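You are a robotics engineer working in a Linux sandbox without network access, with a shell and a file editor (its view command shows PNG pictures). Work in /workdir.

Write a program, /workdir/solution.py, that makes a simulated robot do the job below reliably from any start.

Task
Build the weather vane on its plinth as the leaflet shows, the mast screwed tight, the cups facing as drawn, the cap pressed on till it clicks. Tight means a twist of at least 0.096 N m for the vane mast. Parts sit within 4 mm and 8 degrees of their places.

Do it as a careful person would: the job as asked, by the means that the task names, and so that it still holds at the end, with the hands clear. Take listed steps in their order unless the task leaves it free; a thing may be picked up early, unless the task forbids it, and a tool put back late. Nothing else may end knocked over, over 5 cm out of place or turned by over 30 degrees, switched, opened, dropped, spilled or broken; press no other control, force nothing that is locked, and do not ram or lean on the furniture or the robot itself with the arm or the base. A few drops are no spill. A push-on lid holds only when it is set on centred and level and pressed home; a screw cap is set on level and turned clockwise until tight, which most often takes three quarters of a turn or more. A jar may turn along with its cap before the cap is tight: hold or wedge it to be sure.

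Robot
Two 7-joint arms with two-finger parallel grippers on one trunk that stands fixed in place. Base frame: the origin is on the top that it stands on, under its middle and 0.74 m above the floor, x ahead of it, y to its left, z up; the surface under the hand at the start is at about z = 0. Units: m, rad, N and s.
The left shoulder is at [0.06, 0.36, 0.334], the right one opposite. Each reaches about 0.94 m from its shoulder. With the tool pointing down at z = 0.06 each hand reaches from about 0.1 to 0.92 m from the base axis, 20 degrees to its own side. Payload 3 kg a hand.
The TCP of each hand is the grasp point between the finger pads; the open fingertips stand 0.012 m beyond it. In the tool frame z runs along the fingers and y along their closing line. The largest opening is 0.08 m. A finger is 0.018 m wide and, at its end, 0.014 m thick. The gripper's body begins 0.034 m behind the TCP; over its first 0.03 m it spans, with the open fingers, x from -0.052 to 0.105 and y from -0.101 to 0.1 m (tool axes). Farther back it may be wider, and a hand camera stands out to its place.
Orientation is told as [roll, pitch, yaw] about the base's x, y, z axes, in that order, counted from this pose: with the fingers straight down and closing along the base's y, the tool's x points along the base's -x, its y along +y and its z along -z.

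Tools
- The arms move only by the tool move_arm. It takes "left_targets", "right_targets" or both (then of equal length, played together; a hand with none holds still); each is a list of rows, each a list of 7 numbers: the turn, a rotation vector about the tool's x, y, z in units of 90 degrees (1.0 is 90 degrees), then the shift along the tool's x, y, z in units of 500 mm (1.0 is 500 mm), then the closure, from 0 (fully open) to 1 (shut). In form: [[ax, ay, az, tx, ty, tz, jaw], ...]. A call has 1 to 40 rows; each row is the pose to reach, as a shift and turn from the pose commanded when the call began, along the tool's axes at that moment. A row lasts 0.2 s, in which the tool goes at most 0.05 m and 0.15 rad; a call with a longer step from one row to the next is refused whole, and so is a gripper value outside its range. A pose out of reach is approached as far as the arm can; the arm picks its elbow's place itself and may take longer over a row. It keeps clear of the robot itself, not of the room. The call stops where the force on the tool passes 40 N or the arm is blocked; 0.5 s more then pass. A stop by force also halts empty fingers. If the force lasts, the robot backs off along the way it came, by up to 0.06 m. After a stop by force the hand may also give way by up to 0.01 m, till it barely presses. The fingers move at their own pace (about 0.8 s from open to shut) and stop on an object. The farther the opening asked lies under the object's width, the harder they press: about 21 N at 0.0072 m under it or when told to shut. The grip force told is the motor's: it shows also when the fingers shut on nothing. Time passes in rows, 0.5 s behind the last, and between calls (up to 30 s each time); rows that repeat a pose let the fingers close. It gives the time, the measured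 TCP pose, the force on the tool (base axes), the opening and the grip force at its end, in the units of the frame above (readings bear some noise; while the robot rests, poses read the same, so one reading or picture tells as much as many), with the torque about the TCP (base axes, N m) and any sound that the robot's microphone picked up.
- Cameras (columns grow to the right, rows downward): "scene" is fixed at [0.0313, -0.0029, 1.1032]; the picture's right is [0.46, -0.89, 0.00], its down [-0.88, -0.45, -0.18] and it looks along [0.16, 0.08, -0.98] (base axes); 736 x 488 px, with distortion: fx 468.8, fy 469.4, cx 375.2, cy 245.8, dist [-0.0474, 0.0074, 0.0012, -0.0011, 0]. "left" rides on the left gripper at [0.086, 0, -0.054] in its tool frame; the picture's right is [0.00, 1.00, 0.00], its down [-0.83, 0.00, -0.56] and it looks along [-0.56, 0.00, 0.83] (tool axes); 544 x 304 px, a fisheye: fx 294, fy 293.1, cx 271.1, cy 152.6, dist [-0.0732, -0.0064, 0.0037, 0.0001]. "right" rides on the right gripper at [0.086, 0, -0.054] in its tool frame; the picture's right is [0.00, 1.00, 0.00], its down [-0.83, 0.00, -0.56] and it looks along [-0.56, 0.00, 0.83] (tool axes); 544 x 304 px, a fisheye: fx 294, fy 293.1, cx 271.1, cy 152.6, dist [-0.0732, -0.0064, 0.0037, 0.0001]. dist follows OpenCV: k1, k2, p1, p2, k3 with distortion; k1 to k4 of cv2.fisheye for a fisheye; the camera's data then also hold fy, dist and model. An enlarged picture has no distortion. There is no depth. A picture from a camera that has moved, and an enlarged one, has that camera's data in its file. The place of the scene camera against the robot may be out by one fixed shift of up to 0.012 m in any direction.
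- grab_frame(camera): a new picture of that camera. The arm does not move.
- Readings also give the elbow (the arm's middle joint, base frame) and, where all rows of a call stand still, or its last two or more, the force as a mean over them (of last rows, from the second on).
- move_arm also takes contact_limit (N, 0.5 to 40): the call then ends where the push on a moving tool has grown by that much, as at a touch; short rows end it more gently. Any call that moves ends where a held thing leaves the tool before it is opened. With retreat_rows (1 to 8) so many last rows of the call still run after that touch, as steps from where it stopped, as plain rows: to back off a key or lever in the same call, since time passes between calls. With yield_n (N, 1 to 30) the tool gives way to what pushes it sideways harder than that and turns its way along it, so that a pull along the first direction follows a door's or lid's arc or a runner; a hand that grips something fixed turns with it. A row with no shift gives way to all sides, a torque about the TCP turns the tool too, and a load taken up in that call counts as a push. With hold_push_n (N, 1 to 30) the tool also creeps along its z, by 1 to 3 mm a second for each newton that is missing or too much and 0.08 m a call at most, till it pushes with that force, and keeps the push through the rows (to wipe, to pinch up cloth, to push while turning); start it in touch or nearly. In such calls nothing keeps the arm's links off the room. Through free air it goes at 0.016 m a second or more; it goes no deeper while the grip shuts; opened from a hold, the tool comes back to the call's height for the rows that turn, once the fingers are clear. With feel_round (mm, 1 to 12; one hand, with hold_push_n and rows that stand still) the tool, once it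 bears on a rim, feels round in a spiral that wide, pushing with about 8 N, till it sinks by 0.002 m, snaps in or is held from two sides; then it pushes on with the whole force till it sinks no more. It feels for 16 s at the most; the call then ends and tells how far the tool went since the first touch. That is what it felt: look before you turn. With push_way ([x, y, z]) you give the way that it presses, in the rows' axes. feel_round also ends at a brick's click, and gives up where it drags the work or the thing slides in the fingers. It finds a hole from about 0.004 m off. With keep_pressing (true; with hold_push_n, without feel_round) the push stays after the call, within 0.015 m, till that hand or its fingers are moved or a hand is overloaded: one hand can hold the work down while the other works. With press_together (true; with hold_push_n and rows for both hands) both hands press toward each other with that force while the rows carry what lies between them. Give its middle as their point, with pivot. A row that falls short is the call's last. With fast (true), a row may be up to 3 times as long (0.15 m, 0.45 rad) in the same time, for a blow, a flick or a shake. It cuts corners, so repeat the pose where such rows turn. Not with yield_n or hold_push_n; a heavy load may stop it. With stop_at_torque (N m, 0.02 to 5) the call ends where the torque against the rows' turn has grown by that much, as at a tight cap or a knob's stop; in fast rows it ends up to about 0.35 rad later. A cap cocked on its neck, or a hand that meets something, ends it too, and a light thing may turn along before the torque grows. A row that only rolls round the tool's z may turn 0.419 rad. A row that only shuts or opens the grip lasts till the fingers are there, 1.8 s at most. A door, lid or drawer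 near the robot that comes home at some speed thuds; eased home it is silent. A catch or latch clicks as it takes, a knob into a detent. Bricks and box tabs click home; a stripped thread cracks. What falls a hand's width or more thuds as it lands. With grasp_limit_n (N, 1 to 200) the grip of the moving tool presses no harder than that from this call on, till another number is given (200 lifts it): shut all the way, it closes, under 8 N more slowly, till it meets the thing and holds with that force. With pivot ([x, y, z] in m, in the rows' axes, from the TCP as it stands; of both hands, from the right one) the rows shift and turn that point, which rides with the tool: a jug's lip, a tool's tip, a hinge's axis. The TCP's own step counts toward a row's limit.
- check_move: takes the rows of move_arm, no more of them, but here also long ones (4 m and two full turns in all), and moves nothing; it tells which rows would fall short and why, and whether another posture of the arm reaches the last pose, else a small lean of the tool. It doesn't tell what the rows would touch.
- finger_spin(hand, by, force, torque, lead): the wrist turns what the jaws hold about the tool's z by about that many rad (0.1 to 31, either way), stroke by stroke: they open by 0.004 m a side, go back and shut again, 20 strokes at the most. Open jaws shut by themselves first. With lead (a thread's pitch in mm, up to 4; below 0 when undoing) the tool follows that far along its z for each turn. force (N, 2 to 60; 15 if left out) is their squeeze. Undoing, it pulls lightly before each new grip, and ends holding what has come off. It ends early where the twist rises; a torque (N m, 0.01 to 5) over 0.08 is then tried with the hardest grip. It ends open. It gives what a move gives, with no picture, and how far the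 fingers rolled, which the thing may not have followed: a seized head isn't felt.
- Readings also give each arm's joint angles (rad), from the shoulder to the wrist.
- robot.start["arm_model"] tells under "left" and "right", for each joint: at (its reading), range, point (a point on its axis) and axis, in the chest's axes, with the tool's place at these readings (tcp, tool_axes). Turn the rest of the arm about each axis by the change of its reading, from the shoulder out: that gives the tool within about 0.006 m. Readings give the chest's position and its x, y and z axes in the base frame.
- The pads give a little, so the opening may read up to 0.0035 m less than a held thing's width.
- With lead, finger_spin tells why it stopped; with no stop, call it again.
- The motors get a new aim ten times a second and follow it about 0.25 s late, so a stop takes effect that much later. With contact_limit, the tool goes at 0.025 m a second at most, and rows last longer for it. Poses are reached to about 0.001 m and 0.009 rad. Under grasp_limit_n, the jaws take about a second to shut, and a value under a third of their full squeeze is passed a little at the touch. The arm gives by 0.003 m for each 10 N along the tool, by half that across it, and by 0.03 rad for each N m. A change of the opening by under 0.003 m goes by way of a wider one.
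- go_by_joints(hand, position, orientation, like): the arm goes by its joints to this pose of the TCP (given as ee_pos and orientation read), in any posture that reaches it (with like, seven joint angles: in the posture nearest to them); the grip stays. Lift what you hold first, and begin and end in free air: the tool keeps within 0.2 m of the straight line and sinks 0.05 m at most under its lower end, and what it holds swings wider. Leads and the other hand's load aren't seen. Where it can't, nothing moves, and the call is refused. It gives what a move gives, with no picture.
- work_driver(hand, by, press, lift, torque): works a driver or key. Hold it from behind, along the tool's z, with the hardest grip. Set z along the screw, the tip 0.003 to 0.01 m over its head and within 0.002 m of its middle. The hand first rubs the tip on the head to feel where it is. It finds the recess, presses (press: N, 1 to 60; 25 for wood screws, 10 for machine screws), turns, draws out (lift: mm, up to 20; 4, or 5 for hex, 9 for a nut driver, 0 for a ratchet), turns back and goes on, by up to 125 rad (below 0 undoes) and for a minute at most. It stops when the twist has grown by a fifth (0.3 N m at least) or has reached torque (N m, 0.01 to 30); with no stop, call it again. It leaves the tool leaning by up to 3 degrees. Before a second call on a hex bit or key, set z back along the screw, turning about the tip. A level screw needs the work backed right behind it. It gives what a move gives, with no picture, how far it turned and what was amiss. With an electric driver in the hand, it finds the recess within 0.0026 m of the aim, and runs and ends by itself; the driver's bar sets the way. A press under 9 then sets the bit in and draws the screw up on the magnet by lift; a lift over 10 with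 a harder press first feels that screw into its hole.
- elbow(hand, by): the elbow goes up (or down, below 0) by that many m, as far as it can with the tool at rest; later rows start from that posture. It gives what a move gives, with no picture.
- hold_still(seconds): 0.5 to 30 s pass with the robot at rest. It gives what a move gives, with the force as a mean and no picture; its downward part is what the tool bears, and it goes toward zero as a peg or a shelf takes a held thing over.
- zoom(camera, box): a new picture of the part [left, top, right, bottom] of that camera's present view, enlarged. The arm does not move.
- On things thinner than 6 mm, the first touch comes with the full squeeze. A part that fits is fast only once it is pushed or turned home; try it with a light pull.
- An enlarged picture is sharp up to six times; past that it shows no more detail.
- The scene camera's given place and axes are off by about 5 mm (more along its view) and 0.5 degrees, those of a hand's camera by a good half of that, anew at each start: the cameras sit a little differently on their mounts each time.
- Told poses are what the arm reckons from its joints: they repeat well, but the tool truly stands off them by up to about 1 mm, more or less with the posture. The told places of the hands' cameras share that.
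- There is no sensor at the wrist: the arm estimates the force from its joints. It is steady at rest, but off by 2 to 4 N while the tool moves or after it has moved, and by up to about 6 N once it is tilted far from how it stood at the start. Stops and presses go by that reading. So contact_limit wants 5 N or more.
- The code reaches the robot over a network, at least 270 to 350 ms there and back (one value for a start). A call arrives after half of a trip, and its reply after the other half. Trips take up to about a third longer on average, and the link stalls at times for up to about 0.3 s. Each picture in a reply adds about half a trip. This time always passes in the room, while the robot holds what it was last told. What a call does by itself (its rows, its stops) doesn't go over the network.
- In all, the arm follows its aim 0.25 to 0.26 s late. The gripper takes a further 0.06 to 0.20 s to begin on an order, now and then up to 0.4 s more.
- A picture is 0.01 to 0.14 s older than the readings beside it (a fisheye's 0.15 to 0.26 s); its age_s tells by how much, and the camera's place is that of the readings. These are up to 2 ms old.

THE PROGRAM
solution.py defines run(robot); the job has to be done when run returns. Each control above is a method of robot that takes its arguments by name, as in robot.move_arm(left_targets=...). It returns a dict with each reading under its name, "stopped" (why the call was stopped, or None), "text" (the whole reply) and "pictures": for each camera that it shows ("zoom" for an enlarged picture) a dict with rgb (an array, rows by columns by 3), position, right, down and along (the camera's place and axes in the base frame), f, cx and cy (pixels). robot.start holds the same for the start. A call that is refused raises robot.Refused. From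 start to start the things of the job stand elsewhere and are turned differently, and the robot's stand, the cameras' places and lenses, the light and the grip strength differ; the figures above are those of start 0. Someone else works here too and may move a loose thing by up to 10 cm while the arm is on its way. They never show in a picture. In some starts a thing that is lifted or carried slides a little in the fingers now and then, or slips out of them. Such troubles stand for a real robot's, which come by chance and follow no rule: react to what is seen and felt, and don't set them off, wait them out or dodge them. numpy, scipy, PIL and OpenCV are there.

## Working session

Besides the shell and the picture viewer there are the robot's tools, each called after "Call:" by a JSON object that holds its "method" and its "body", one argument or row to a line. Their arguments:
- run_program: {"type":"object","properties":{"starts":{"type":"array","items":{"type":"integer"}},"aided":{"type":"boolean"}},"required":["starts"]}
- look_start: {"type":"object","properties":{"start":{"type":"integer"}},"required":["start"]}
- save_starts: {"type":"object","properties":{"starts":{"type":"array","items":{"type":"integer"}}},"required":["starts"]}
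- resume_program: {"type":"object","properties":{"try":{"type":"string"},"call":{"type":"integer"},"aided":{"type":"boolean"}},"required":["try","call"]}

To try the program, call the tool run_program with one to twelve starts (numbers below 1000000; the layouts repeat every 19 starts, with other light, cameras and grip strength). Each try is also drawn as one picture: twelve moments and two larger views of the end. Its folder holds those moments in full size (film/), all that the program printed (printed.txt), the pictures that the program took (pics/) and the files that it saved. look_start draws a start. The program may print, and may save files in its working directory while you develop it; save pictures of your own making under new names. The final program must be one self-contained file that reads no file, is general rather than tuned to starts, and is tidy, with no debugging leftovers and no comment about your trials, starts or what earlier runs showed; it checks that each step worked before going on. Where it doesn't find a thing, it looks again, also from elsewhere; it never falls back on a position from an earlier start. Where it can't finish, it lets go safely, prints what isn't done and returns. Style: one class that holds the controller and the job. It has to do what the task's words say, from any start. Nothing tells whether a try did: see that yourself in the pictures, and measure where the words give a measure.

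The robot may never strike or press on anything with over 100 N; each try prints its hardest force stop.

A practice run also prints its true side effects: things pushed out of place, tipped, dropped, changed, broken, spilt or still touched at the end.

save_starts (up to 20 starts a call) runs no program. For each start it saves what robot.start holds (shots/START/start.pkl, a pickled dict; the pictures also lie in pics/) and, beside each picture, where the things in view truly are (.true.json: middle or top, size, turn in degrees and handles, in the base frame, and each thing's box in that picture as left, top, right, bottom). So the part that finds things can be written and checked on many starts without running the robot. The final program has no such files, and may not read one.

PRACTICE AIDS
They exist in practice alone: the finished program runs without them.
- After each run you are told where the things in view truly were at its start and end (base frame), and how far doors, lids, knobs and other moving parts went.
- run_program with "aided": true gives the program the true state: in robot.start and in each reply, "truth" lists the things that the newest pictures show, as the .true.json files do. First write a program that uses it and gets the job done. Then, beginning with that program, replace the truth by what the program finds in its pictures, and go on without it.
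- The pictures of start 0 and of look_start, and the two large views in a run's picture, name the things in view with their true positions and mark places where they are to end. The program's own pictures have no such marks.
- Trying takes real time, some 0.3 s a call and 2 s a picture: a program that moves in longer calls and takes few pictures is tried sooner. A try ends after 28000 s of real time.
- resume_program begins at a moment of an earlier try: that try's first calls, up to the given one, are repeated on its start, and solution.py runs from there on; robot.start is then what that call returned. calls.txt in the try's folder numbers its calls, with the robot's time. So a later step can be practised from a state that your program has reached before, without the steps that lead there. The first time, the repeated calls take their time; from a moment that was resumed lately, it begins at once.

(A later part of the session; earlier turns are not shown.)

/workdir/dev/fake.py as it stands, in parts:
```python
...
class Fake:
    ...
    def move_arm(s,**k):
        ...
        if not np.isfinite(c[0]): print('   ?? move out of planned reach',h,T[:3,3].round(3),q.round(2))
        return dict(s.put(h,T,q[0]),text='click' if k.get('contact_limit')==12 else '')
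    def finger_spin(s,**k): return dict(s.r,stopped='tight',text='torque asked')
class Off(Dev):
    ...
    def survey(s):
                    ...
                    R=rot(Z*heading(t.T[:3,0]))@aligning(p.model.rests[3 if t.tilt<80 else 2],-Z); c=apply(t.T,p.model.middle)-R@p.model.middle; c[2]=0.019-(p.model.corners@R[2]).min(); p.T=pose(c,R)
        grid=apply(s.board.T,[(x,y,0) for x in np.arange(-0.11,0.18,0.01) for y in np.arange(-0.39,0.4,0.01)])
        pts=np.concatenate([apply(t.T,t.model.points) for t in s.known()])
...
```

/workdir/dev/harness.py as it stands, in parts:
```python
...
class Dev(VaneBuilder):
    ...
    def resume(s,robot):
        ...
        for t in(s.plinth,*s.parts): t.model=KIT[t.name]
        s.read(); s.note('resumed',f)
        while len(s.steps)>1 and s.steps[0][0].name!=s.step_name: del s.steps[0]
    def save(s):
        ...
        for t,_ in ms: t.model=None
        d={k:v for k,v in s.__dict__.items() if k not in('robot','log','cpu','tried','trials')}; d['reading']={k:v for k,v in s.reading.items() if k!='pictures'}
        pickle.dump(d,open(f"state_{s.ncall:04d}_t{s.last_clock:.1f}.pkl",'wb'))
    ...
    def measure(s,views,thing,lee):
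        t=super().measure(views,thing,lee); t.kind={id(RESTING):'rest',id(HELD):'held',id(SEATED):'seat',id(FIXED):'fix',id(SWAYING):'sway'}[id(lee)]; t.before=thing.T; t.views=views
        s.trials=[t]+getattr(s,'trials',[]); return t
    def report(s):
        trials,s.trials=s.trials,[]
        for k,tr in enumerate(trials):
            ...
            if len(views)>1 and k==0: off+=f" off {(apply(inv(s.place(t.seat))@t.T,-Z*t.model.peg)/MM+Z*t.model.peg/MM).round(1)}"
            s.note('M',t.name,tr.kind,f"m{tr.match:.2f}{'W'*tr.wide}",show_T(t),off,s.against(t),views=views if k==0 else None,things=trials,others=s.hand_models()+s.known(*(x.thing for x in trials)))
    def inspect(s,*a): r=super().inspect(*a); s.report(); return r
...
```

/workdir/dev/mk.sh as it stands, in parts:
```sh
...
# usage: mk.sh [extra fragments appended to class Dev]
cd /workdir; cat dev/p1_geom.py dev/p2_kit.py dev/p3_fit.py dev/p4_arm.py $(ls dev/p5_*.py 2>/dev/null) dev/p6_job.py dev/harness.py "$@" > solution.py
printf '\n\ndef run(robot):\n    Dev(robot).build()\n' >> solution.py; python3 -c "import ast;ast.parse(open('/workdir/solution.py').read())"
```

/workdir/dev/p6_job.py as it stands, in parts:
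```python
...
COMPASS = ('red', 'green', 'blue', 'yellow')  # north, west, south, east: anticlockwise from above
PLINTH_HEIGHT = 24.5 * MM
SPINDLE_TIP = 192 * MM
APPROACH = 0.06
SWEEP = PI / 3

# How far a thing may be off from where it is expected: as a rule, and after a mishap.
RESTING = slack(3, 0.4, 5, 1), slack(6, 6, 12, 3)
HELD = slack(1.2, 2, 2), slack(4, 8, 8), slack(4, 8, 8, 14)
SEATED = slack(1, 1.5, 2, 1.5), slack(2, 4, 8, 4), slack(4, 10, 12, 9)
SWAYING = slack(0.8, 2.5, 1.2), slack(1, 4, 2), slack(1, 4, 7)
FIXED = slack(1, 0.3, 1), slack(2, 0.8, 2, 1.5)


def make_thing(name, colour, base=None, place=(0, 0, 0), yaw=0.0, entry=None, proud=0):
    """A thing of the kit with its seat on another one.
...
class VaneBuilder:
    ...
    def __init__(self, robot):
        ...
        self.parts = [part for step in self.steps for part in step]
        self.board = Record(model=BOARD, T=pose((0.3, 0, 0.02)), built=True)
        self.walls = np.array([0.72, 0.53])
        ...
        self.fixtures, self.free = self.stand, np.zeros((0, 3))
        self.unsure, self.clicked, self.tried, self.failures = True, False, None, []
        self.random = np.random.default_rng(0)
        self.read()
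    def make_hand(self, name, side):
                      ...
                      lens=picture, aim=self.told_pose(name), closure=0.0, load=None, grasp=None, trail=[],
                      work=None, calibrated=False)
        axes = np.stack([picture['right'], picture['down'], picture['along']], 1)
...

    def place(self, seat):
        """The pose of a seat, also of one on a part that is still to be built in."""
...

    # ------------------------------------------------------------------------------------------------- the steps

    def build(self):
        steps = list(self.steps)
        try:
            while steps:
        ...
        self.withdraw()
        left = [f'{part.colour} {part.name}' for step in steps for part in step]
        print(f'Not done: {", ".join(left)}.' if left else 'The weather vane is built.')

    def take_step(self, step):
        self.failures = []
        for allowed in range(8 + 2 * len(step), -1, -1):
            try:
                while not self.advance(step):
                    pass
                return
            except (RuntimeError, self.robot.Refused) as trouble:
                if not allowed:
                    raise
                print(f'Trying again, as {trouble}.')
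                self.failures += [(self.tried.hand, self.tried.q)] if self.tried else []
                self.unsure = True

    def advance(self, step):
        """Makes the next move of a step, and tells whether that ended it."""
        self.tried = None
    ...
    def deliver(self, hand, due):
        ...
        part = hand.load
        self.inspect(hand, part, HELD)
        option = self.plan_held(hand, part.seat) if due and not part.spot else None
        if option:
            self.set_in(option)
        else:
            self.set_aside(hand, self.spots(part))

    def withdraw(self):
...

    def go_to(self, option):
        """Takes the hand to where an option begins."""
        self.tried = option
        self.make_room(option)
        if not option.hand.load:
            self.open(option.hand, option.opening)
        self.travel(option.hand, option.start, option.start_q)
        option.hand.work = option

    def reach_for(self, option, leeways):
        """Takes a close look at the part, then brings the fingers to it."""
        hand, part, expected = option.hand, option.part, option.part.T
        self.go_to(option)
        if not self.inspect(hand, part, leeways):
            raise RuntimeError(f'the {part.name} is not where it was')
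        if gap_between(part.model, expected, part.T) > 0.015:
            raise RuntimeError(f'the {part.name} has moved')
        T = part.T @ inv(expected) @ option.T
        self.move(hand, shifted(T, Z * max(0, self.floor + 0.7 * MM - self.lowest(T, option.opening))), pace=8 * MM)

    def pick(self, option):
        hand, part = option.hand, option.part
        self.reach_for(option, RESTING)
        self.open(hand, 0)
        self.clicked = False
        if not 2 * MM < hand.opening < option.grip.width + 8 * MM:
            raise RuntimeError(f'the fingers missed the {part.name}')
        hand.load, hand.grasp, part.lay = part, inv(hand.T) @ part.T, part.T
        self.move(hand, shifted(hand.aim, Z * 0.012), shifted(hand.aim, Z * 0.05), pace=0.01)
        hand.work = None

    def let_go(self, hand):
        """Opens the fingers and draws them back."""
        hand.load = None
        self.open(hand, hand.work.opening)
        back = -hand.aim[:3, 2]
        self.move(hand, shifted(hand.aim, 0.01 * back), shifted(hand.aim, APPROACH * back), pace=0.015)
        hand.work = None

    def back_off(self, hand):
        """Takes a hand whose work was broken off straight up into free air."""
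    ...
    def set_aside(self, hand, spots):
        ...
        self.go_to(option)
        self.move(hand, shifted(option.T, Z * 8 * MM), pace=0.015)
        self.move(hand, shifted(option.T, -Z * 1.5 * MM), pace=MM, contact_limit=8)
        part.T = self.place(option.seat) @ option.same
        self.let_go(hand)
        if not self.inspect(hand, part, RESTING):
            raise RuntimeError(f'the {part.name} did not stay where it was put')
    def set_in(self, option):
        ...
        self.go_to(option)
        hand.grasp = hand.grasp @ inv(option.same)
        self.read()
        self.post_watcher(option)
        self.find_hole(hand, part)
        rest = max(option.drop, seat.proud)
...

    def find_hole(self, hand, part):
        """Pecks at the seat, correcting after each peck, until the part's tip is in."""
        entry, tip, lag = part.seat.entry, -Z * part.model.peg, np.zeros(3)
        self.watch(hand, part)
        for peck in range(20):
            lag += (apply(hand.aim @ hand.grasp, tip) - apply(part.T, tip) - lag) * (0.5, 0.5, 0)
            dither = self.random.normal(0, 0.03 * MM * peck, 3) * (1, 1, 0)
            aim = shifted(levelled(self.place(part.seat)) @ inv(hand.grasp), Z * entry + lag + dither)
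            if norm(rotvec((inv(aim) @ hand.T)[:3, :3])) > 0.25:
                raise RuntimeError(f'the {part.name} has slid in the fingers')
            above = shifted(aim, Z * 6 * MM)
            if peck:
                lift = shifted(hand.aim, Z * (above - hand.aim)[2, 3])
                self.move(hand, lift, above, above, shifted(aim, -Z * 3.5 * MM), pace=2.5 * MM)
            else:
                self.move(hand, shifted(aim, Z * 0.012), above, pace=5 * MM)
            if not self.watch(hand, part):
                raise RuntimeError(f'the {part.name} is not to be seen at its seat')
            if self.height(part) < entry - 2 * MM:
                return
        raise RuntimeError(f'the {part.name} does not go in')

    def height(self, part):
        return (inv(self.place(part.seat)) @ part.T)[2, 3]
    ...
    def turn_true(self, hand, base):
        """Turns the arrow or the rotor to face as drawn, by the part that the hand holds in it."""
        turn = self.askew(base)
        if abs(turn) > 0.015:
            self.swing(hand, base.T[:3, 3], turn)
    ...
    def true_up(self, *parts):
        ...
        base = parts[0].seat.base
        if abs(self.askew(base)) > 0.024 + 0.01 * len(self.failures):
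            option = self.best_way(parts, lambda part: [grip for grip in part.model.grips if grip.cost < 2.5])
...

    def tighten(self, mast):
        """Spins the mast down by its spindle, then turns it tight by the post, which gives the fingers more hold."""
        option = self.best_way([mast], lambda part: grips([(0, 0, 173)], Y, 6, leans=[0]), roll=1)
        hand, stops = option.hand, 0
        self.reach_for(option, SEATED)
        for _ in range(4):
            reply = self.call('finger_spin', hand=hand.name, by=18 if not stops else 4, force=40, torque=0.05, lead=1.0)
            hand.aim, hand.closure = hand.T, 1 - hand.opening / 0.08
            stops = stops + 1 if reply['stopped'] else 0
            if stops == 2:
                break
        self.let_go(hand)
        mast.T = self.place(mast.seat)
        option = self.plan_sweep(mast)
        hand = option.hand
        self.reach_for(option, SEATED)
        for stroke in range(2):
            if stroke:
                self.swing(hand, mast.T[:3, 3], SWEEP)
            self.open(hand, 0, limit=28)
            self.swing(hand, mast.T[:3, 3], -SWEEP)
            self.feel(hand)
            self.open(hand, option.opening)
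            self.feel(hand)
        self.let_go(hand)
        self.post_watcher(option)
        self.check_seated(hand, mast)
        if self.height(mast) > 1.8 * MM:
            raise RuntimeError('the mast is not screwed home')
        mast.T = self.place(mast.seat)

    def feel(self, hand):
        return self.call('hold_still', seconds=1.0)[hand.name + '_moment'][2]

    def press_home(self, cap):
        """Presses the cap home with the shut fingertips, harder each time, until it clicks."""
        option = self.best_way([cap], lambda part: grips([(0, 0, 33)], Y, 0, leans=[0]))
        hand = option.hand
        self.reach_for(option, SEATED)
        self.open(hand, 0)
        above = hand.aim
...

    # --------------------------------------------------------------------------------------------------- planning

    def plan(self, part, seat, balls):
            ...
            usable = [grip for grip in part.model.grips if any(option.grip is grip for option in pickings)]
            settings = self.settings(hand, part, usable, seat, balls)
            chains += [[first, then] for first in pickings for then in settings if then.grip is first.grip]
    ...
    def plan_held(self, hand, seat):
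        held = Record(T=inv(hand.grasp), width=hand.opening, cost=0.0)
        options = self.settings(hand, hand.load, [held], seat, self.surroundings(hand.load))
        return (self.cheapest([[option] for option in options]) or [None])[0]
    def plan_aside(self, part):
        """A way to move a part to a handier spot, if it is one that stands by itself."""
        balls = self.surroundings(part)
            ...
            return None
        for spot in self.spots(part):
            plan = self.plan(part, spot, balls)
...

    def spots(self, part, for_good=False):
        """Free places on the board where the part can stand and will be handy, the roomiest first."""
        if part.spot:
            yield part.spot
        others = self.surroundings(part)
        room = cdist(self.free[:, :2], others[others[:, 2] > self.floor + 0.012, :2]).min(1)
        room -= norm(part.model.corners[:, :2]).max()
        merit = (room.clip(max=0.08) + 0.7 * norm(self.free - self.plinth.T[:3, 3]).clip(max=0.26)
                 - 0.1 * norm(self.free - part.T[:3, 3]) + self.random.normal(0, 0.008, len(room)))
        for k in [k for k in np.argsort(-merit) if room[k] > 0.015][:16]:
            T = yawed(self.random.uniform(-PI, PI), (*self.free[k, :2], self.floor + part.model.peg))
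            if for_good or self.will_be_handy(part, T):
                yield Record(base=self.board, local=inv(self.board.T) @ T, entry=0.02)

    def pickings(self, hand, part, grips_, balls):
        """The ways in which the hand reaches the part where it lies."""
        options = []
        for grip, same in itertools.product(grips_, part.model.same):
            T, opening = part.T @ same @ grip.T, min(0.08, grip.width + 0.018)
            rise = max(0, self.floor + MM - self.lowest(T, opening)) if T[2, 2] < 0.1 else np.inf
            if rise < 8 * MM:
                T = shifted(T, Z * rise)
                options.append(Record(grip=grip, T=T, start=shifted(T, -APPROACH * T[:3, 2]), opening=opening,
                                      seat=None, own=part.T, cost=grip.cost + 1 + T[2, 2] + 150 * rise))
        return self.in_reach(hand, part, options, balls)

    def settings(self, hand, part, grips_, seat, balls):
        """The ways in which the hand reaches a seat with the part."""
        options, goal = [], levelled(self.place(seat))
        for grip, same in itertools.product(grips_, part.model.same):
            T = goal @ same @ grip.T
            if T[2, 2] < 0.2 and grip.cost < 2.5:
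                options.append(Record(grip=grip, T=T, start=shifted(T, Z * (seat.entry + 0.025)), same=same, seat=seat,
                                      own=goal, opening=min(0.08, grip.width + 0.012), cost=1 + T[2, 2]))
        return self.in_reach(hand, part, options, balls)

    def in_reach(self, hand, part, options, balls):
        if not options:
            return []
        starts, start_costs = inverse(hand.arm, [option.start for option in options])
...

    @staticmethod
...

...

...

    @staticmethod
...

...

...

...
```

```bash
cd /workdir && python3 - <<'E'
exec(open('/workdir/dev/sub.py').read())
sub('p6_job.py',[
("PLINTH_HEIGHT = 24.5 * MM\n",""),
("SWEEP = PI / 3\n","SWEEP = PI / 3\nPITCH = 1.0 * MM\nPLATES = ('tile', 'fin', 'head')\nCORNERS = box(2, 2, 2)\n"),
("HELD = slack(1.2, 2, 2), slack(4, 8, 8), slack(4, 8, 8, 14)\n","HELD = slack(1.2, 2, 2), slack(4, 8, 8)\n"),
("FIXED = slack(1, 0.3, 1), slack(2, 0.8, 2, 1.5)\n","""FIXED = slack(1, 0.3, 1), slack(2, 0.8, 2, 1.5)
# How a held part may have slid: down by so much, and round the closing line by so much.
SLIDES = [(0.012, 0), (0.024, 0)] + [(0.003, way * turn) for turn in (0.3, 0.6, 0.9, 1.2) for way in (1, -1)]
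"""),
("""        self.unsure, self.clicked, self.tried, self.failures = True, False, None, []
""","""        self.unsure, self.clicked, self.tried = True, False, None
        self.failures, self.mishaps, self.screwed = [], 0, 0.0
"""),
("work=None, calibrated=False)","refused=[], work=None, square=False, calibrated=False)"),
("""    def place(self, seat):""",'''    def ground(self, points):
        """The height of the table, the board or the plinth under each point."""
        if self.plinth.T is None:
            return self.floor
        return self.floor + PLINTH_HEIGHT * lies_over(self.plinth, points) - BOARD_HEIGHT * ~lies_over(self.board, points)

    def place(self, seat):'''),
("""    # ------------------------------------------------------------------------------------------------- the steps
""",'''    def goal(self, seat):
        """The pose of a seat, as if what it is on did not lean."""
        T = self.place(seat)
        return pose(T[:3, 3], (levelled(T @ inv(seat.local)) @ seat.local)[:3, :3])

    # ------------------------------------------------------------------------------------------------- the steps
'''),
("        steps = list(self.steps)\n","""        \"\"\"Takes the leaflet's steps, and then sees once more to the arrow and the rotor, which turn freely.\"\"\"
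        steps = self.steps + [step for step in self.steps if step[0].seat.base.spins]
"""),
("""        left = [f'{part.colour} {part.name}' for step in steps for part in step]
""","""        left = dict.fromkeys(part.name for step in steps for part in step)
"""),
(("    def take_step","    def advance"),'''    def take_step(self, step):
        self.failures, self.mishaps = [], 0
        for _ in range(60):
            try:
                if self.advance(step):
                    return
            except (RuntimeError, self.robot.Refused) as trouble:
                self.mishaps += 1
                if self.mishaps > 8 + 2 * len(step):
                    raise
                print(f'Trying again, as {trouble}.')
                self.failures += [(self.tried.hand, self.tried.q)] if self.tried else []
                self.unsure = True
        raise RuntimeError('the step makes no headway')

'''),
(("    def go_to","    def let_go"),'''    def go_to(self, option):
        """Takes the hand to where an option begins."""
        hand, self.tried = option.hand, option
        self.make_room(option)
        if not hand.load:
            self.open(hand, option.opening)
        self.travel(hand, option.start, option.start_q)
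        hand.work = option
        if option.seat:
            hand.grasp = hand.grasp @ inv(option.same)
            self.read()

    def reach_for(self, option, leeways):
        """Takes a close look at the part, then brings the fingers to it.  By a flat one they feel for the ground."""
        hand, part, expected = option.hand, option.part, option.part.T
        self.go_to(option)
        if not self.inspect(hand, part, leeways):
            raise RuntimeError(f'the {part.name} is not where it was')
        if gap_between(part.model, expected, part.T) > 0.015:
            raise RuntimeError(f'the {part.name} has moved')
        T = part.T @ inv(expected) @ option.T
        room = self.headroom(T, hand_model(round(option.opening / MM)).boxes)
        if np.ptp(part.model.corners @ part.T[2, :3]) > 0.012:
            self.move(hand, shifted(T, Z * max(0, 0.7 * MM - room)), pace=8 * MM)
        else:
            self.move(hand, shifted(T, Z * (5 * MM - room)), pace=8 * MM)
            self.move(hand, shifted(T, -Z * (4 * MM + room)), pace=0.7 * MM, contact_limit=7)
            self.move(hand, shifted(hand.aim, Z * 0.5 * MM))

    def pick(self, option):
        hand, part = option.hand, option.part
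        self.reach_for(option, RESTING)
        self.open(hand, 0)
        if not max(2 * MM, option.grip.width - 8 * MM) < hand.opening < option.grip.width + 2.5 * MM:
            raise RuntimeError(f'the fingers missed the {part.name}')
        hand.load, hand.grasp, part.lay = part, inv(hand.T) @ part.T, part.T
        hand.square = part.name != 'cup' and abs(option.grip.T[2, 1]) < 0.01
        self.clicked = False
        self.move(hand, shifted(hand.aim, Z * 0.012), shifted(hand.aim, Z * 0.05), pace=0.01)
        hand.work = None

    def holding(self, hand, T):
        """The pose of the tool that holds its part at T."""
        tool = T @ inv(hand.grasp)
        if norm(rotvec((inv(tool) @ hand.T)[:3, :3])) > 0.25:
            raise RuntimeError(f'the {hand.load.name} has slid in the fingers')
        return tool

'''),
("""        self.move(hand, shifted(option.T, Z * 8 * MM), pace=0.015)
        self.move(hand, shifted(option.T, -Z * 1.5 * MM), pace=MM, contact_limit=8)
        part.T = self.place(option.seat) @ option.same
        self.let_go(hand)
""","""        self.inspect(hand, part, HELD)
        T = self.holding(hand, self.goal(option.seat) @ option.same @ inv(option.same))
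        self.move(hand, shifted(T, Z * 0.012), pace=0.015)
        self.move(hand, shifted(T, -Z * 1.5 * MM), pace=MM, contact_limit=8)
        part.T = option.own
        self.let_go(hand)
"""),
("""        hand.grasp = hand.grasp @ inv(option.same)
        self.read()
        self.post_watcher(option)
""","""        self.post_watcher(option)
"""),
(("    def find_hole","    def height"),'''    def find_hole(self, hand, part):
        """Pecks at the seat, correcting after each peck and spiralling out, until the part's tip is in."""
        entry, tip, lag = part.seat.entry, -Z * part.model.peg, np.zeros(3)
        for peck in range(20):
            if not self.watch(hand, part):
                raise RuntimeError(f'the {part.name} is not to be seen at its seat')
            if self.height(part) < entry - 2 * MM:
                return
            lag += (apply(hand.aim @ hand.grasp, tip) - apply(part.T, tip) - lag) * (0.5, 0.5, 0)
            spiral = 0.4 * MM * np.sqrt(max(0, peck - 2)) * rot(Z * 2.4 * peck)[:, 0]
            aim = self.holding(hand, shifted(self.goal(part.seat), Z * entry + lag + spiral))
            above = shifted(aim, Z * 6 * MM)
            if peck:
                lift = shifted(hand.aim, Z * (above - hand.aim)[2, 3])
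                self.move(hand, lift, above, above, shifted(aim, -Z * 3.5 * MM), pace=2.5 * MM)
            else:
                self.move(hand, shifted(aim, Z * 0.012), above, pace=5 * MM)
        raise RuntimeError(f'the {part.name} does not go in')

'''),
("        turn = self.askew(base)\n","        turn = np.clip(self.askew(base), -0.35, 0.35)\n"),
("0.024 + 0.01 * len(self.failures):","0.024 + 0.01 * self.mishaps:"),
(("    def tighten","    # --------------------------------------------------------------------------------------------------- planning"),
'''    def tighten(self, mast):
        """Spins the mast down by its spindle, then turns it tight by the post, which gives the fingers more hold."""
        self.spin_down(mast)
        option = self.plan_sweep(mast)
        hand = option.hand
        self.reach_for(option, SEATED)
        for stroke in range(2):
            if stroke:
                self.swing(hand, mast.T[:3, 3], SWEEP)
            self.open(hand, 0, limit=28)
            self.swing(hand, mast.T[:3, 3], -SWEEP)
            self.open(hand, option.opening)
        self.let_go(hand)
        self.post_watcher(option)
        self.check_seated(hand, mast)
        if self.height(mast) > 1.8 * MM:
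            self.screwed = mast.seat.proud - self.height(mast) - MM
            raise RuntimeError('the mast is not screwed home')
        mast.T = self.place(mast.seat)

    def spin_down(self, mast):
        """Spins the mast till it is down by its thread's length and resists, or till the fingers slip on it."""
        option = self.best_way([mast], lambda part: grips([(0, 0, 173)], Y, 6, leans=[0]), roll=1)
        hand = option.hand
        self.reach_for(option, SEATED)
        for _ in range(7):
            turn = (mast.seat.proud - self.screwed) / PITCH * 2 * PI
            reply = self.call('finger_spin', hand=hand.name, by=np.clip(turn + 1.5, 1, 31), force=40, lead=PITCH / MM)
            hand.aim, hand.closure = hand.T, 1 - hand.opening / 0.08
            self.screwed += reply['fingers rolled'] / (2 * PI) * PITCH
            if turn - reply['fingers rolled'] < (1 if reply['stopped'] else -1):
                break
        else:
            raise RuntimeError('the mast binds on its thread')
        self.let_go(hand)
        mast.T = self.place(mast.seat)

    def press_home(self, cap):
        """Presses the cap with the shut fingertips, harder each time, until it has clicked and is right down."""
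        option = self.best_way([cap], lambda part: grips([(0, 0, 33)], Y, 0, leans=[0]))
        hand = option.hand
        self.reach_for(option, SEATED)
        self.open(hand, 0)
        above = hand.aim
        for limit in 14, 25, 32:
            if limit < 30 or not self.clicked:
                self.move(hand, shifted(above, -Z * 0.02), pace=MM, contact_limit=limit)
                self.move(hand, above, pace=5 * MM)
        self.let_go(hand)
        cap.built = self.inspect(hand, cap, SEATED) and self.sits(cap)
        if not (cap.built and self.clicked):
            raise RuntimeError('the cap has not clicked home')
        self.unsure = True

'''),
("settings = self.settings(hand, part, usable, seat, balls)","settings = self.settings(hand, part, usable, seat, balls, 4.5 * MM)"),
("self.settings(hand, hand.load, [held], seat, self.surroundings(hand.load))","self.settings(hand, hand.load, [held], seat, self.surroundings(hand.load), 1.5 * MM)"),
(('        """A way to move a part to a handier spot','        for spot in self.spots(part):'),'''        """A way to move a part to a handier spot."""
        balls = self.surroundings(part)
        pickings = [[option] for hand in self.hands for option in self.pickings(hand, part, part.model.grips, balls)]
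        if (part.name in PLATES and part.T[2, 2] > 0.95) or not self.cheapest(pickings):
            return None
'''),
(("    def spots","    def in_reach"),'''    def spots(self, part, for_good=False):
        """Free places on the board where the part will be handy, upright or lying as it does; the roomiest first."""
        if part.spot:
            yield part.spot
        m, others = part.model, self.surroundings(part)
        rest = m.rests[np.argmin(m.rests @ part.T[2, :3])]
        room = cdist(self.free[:, :2], others[others[:, 2] > self.floor + 0.012, :2]).min(1)
        merit = (room.clip(max=m.radius + 0.06) + 0.7 * norm(self.free - self.plinth.T[:3, 3]).clip(max=0.26)
                 - 0.1 * norm(self.free - part.T[:3, 3]) + self.random.normal(0, 0.008, len(room)))
        for count, k in enumerate(np.argsort(-merit)[:24]):
            down = rest if count % 2 or part.name in PLATES else -Z
            turn = rot(Z * self.random.uniform(-PI, PI)) @ aligning(down, -Z)
            corners = (m.corners - m.middle) @ turn.T
            T = pose(self.free[k] - turn @ m.middle - Z * corners[:, 2].min(), turn)
            if room[k] > norm(corners[:, :2]).max() + 0.012 and (for_good or self.will_be_handy(part, T)):
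                yield Record(base=self.board, local=inv(self.board.T) @ T, entry=0.02)

    def pickings(self, hand, part, grips_, balls):
        """The ways in which the hand reaches the part where it lies."""
        options = []
        for grip, same in itertools.product(grips_, part.model.same):
            T, opening = part.T @ same @ grip.T, min(0.08, grip.width + 0.018)
            rise = max(0, MM - self.headroom(T, hand_model(round(opening / MM)).boxes)) if T[2, 2] < 0.1 else np.inf
            if rise < 8 * MM:
                T = shifted(T, Z * rise)
                options.append(Record(grip=grip, T=T, start=shifted(T, -APPROACH * T[:3, 2]), opening=opening, seat=None,
                                      own=part.T, spare=2.5 * MM, cost=grip.cost + 1 + T[2, 2] + 150 * rise))
        return self.in_reach(hand, part, options, balls)

    def settings(self, hand, part, grips_, seat, balls, spare):
        """The ways in which the hand reaches a seat with the part, with so much room to spare."""
        options, goal = [], self.goal(seat)
        for grip, same in itertools.product(grips_, part.model.same):
            T, opening = goal @ same @ grip.T, min(0.08, grip.width + 0.012)
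            if T[2, 2] < 0.2 and (grip.cost < 2.5 or seat.base is self.board):
                rise = max(0, MM - self.headroom(T, hand_model(round(opening / MM)).boxes))
                T = shifted(T, Z * rise)
                options.append(Record(grip=grip, T=T, start=shifted(T, Z * (seat.entry + 0.025)), opening=opening,
                                      seat=seat, same=same, own=shifted(goal, Z * rise), spare=spare,
                                      cost=1 + T[2, 2] + (150 * rise if rise < 8 * MM else np.inf)))
        return self.in_reach(hand, part, options, balls)

'''),
("box_gap(shifted(T, Z * drop), boxes, balls) > 5 * MM)","box_gap(shifted(T, Z * drop), boxes, balls) > 5 * MM)"),
("            if gap < 2.5 * MM:\n","            if gap < option.spare:\n"),
("gaps.min() > 2.5 * MM else np.inf","gaps.min() > min(option.spare, 2.5 * MM) else np.inf"),
(("    @staticmethod\n    def lowest","    def known"),'''    def headroom(self, T, boxes):
        """How high some boxes that ride with the tool are above the ground."""
        corners = apply(T, boxes[:, :1] + boxes[:, 1:] * CORNERS)
        return (corners[..., 2] - self.ground(corners)).min()

'''),
("""        return np.concatenate([self.fixtures] + [as_balls(apply(t.T, t.model.points)) for t in self.known(*left_out)])
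""",'''        """Balls for all that the hands must keep clear of.  The plinth's top counts as ground instead."""
        return np.concatenate([self.fixtures] + [as_balls(apply(t.T, t.model.points) - Z * 4 * MM * (t is self.plinth))
                                                 for t in self.known(*left_out)])
'''),
("(middles - halves)[:, 2].min() - self.floor + 2.5 * MM))","self.headroom(T, boxes) + 2.5 * MM))"),
(("    def travel","    def route"),'''    def travel(self, hand, T, q):
        """Goes through free air to a pose and posture."""
        for rounds in 2, 4, 6, 8:
            route = self.route(hand, q, rounds)
            if route is None:
                self.park(hand.other)
            elif self.follow(hand, route, T):
                return
        raise RuntimeError('there is no free way for the arm')

    def follow(self, hand, route, end):
        """Goes along a route, and tells whether the arm took every leg of it."""
        for q in route:
            T = end if q is route[-1] else forward(hand.arm, q[None])[0][0]
            hand.trail.append(hand.q)
            try:
                reply = self.call('go_by_joints', hand=hand.name, position=T[:3, 3].tolist(), like=q.tolist(),
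                                  orientation=Rotation.from_matrix(T[:3, :3] @ TOOL_DOWN).as_euler('xyz').tolist())
            except self.robot.Refused:
                hand.refused.append(np.append(hand.q, q))
                return False
            self.after_move(hand, T, reply)
        return True

'''),
("""            postures = np.linspace(first, last, 4 +""","""            if any(norm(leg - np.append(first, last)) < 0.3 for leg in hand.refused):
                return np.inf
            postures = np.linspace(first, last, 4 +"""),
("""            if route is not None:
                return self.follow(hand, route, tools[k])
""","""            if route is not None and self.follow(hand, route, tools[k]):
                return
"""),
("        if self.in_view(hand, target):\n","        if self.in_view(hand, target) and not self.failures:\n"),
(("        for attempt, needed in enumerate((0.55","                if len(found) == len(sought):"),
'''        for attempt, needed in enumerate((0.55, 0.45, 0.4, 0.35)):
            views += self.overview(first=attempt == 0)
            if views and (self.plinth.T is not None or self.find_plinth(views)):
                self.sort_out(views, found, wide=attempt > 0)
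                found += [part for part in sought if not any(part is other for other in found)
                          and self.find_part(views, part, found, needed, any_way=attempt > 0)]
'''),
(("    def sort_out","    def find_plinth"),'''    def sort_out(self, views, found, wide):
        """Classifies the pixels, sees how the arrow and the rotor stand, and blots out all that is known."""
        for view in views:
            classify(view, self.board, wide)
        built = [part for part in self.parts if part.built]
        for base in built:
            if base.spins and not wide:
                self.find_turn(views, base)
        for view, thing in itertools.product(views, self.hand_models() + built + found):
            blot(view, thing)
        for view in views:
            blot(view, Record(model=LABEL, T=self.board.T))

    def find_turn(self, views, base):
        riders = [part for part in self.parts if part is base or (part.built and part.seat.base is base)]

        def belief(turn):
            T = base.T @ yawed(turn) @ inv(base.T)
            return np.mean([agreement(views, Record(model=part.model, colour=part.colour, T=T @ part.T))[0]
                            for part in riders]) - 0.02 * abs(turn)

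        self.carry(base, base.T @ yawed(max(np.radians(np.arange(-180, 180, 4)), key=belief)))
        self.accept(self.measure(views, base, SWAYING))

'''),
("lambda view, pixel: self.board.T[2, 3])","lambda point: self.board.T[2, 3])"),
("for same in best.model.same)","for same in self.plinth.model.same)"),
(("    def find_part","        likely = "),"    def find_part(self, views, part, found, needed, any_way):\n"),
("find(views, part, others, ground_at, likely)","find(views, part, others, self.ground, likely, any_way)"),
("""        grid = apply(self.board.T, [(x, y, 0) for x in np.arange(-0.11, 0.18, 0.01) for y in np.arange(-0.39, 0.4, 0.01)])
""","""        grid = apply(self.board.T, np.mgrid[-0.09:0.171:0.01, -0.37:0.371:0.01, :1].reshape(3, -1).T)
"""),
("""        holders[:, 2] = self.floor + 0.009
""","""        holders = holders[lies_over(self.board, holders)] * (1, 1, 0) + Z * (self.floor + 0.009)
"""),
("""as_balls(holders), as_balls(apply(self.board.T, LEAFLET), 0.008)])""","""as_balls(holders), as_balls(apply(self.board.T, LEAFLET), 0.008),
                                        as_balls(apply(self.board.T, BOARD_RIM - Z * 4 * MM))])"""),
(("    def measure","    def accept"),'''    def measure(self, views, thing, leeways):
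        """The best fit of a thing's model near its expected pose; the search is widened while the fit is poor."""
        trials, best = self.trials(thing, leeways), None
        leeway = trials[0].slack
        for trial in trials:
            if best and best.score > 0.93 - 2.6 * trial.handicap:
                break
            fit([Record(**vars(view)) for view in views], [trial], self.hand_models() + self.known(thing))
            trial.score, trial.slack = trial.match - trial.handicap, leeway
            best = best if best and best.score >= trial.score else trial
        return best

    def trials(self, thing, leeways):
        """The poses from which to fit a thing's model, the likeliest first."""
        holder = next((hand for hand in self.hands if hand.load is thing), None)
        T = self.unloaded(thing) if leeways is FIXED or leeways is SWAYING else thing.T
        m = showing(thing.model, T) if leeways is RESTING else thing.model
        pivot, axes, firmness, slid = m.middle, np.eye(3), 1, []
        if holder:
            pad, line, across = apply(holder.T, Z * 3 * MM), holder.T[:3, 1], holder.T[:3, 0]
            if holder.square:  # the pads keep the part's upright square to the closing line
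                across, firmness = unit(np.cross(line, T[:3, 2])), (1, 1, 1, 1, 1, 5)
                T = twisted(T, np.append(np.zeros(3), across * (line @ T[:3, 2])), pad)
            pivot, axes = apply(inv(T), pad), np.stack([line, np.cross(across, line), across], 1)
            slid = [(twisted(T, np.append(-Z * drop, line * turn), pad), leeways[-1], 0.12) for drop, turn in SLIDES]
        return [Record(thing=thing, holder=holder, model=m, pivot=pivot, axes=axes, T=start, slack=leeway / firmness,
                       handicap=handicap)
                for start, leeway, handicap in [(T, leeway, 0.04 * k) for k, leeway in enumerate(leeways)] + slid]

'''),
("self.goal(option.seat) @ option.same @ inv(option.same))","option.own)"),
("self.board = Record(model=BOARD, T=pose((0.3, 0, 0.02)), built=True)","self.board = Record(model=BOARD, T=pose((0.3, 0, 0.02)), built=True)"),
])
sub('harness.py',[
("k not in('robot','log','cpu','tried','trials')","k not in('robot','log','cpu','tried','fits')"),
("s.trials=[t]+getattr(s,'trials',[]); return t","s.fits=[t]+getattr(s,'fits',[]); return t"),
("trials,s.trials=s.trials,[]","trials,s.fits=s.fits,[]"),
("{'W'*tr.wide}","{'W'*round(tr.handicap/0.04)}"),
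(("    def feel","    def calibrate"),"    def find_turn(s,*a): super().find_turn(*a); t=s.fits.pop(0); s.note('M',t.thing.name,'turn',f'm{t.match:.2f}',show_T(t.thing),s.against(t.thing))\n"),
("        s.read(); s.note('resumed',f)","""        for h in s.hands: vars(h).setdefault('refused',[]); vars(h).setdefault('square',bool(h.load) and h.load.name!='cup')
        for k,v in dict(mishaps=0,screwed=0.0).items(): vars(s).setdefault(k,v)
        s.read(); s.note('resumed',f)"""),
])
sub('fake.py',[
("return dict(s.r,stopped='tight',text='torque asked')","return dict(s.r,stopped=None,text='',**{'fingers rolled':min(k['by'],9)})"),
("text='click' if k.get('contact_limit')==12","text='click' if k.get('contact_limit')==14"),
("np.arange(-0.11,0.18,0.01) for y in np.arange(-0.39,0.4,0.01)","np.arange(-0.09,0.171,0.01) for y in np.arange(-0.37,0.371,0.01)"),
])
E
grep -h "fing " runs/013_start5/log.txt | head -1 | cut -c1-300; python3 - <<'E'
import pickle
d=pickle.load(open(sorted(__import__('glob').glob('/workdir/runs/013_start5/state_*'))[3],'rb')); print(d['reading'].keys())
E
grep -rh "fingers.rolled" dev/x*.py dev/tmp/*.py | head -3; grep -h -o -E "dict_keys.*rolled.*" runs/*/printed.txt runs/*/log.txt 2>/dev/null | head -1 | cut -c1-600
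```

```text
 241.9     82 fing r [0.3047, -0.0046, 0.2219] [-0.002, 0.019, 1.262] F [0.9, 0.8, 0.2] op 0.012 0.1 {'by': 18, 'force': 40, 'torque': 0.05, 'lead': 1.0}   fingers rolled: 8.692 strokes: 10
dict_keys(['stopped', 'text', 'clock', 'left_ee_pos', 'left_orientation', 'left_wrist_force', 'left_moment', 'left_opening', 'left_gripper_force', 'left_joint angles', 'left_elbow', 'right_ee_pos', 'right_orientation', 'right_wrist_force', 'right_moment', 'right_opening', 'right_gripper_force', 'right_joint angles', 'right_elbow', "right joints allow a turn about the tool's z of", 'chest position', 'chest axes', 'truth'])
```

```bash
cd /workdir && ls dev dev/tmp && wc -l dev/p*.py dev/*.py && cat dev/mk.sh
```

```text
dev:
bak
bench.py
dims.py
e1.py
e2.py
e3.py
e4.py
e5.py
e6.py
fake.py
harness.py
kin.py
lg.py
lm.py
mk.sh
model.py
mont.py
p1_geom.py
p2_kit.py
p3_fit.py
p4_arm.py
p5_find.py
p6_job.py
st.py
sub.py
tmp
x1.py
xlib.py

dev/tmp:
cap.py
cls.py
col.pkl
col.py
cups.py
cups2.py
d1.py
d2.py
d3.py
d4.py
det.py
fg.py
fg2.py
fpar.pkl
harness_old.py
he.pkl
he.py
he2.pkl
he2.py
ovdata.py
p3_a.py
p6_b.py
p6_old.py
ph.py
prof.py
r1.py
rt.py
t.py
w1.py
w2.py
   173 dev/p1_geom.py
   145 dev/p2_kit.py
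   157 dev/p3_fit.py
    81 dev/p4_arm.py
   163 dev/p5_find.py
  1017 dev/p6_job.py
    66 dev/bench.py
    69 dev/dims.py
    52 dev/e1.py
    30 dev/e2.py
    21 dev/e3.py
    18 dev/e4.py
    25 dev/e5.py
    28 dev/e6.py
    60 dev/fake.py
   113 dev/harness.py
    74 dev/kin.py
     9 dev/lg.py
    13 dev/lm.py
     1 dev/model.py
    11 dev/mont.py
   173 dev/p1_geom.py
   145 dev/p2_kit.py
   157 dev/p3_fit.py
    81 dev/p4_arm.py
   163 dev/p5_find.py
  1017 dev/p6_job.py
     8 dev/st.py
     8 dev/sub.py
    20 dev/x1.py
    62 dev/xlib.py
  4160 total
#!/bin/sh
# usage: mk.sh [extra fragments appended to class Dev]
cd /workdir; cat dev/p1_geom.py dev/p2_kit.py dev/p3_fit.py dev/p4_arm.py $(ls dev/p5_*.py 2>/dev/null) dev/p6_job.py dev/harness.py "$@" > solution.py
printf '\n\ndef run(robot):\n    Dev(robot).build()\n' >> solution.py; python3 -c "import ast;ast.parse(open('/workdir/solution.py').read())"
```

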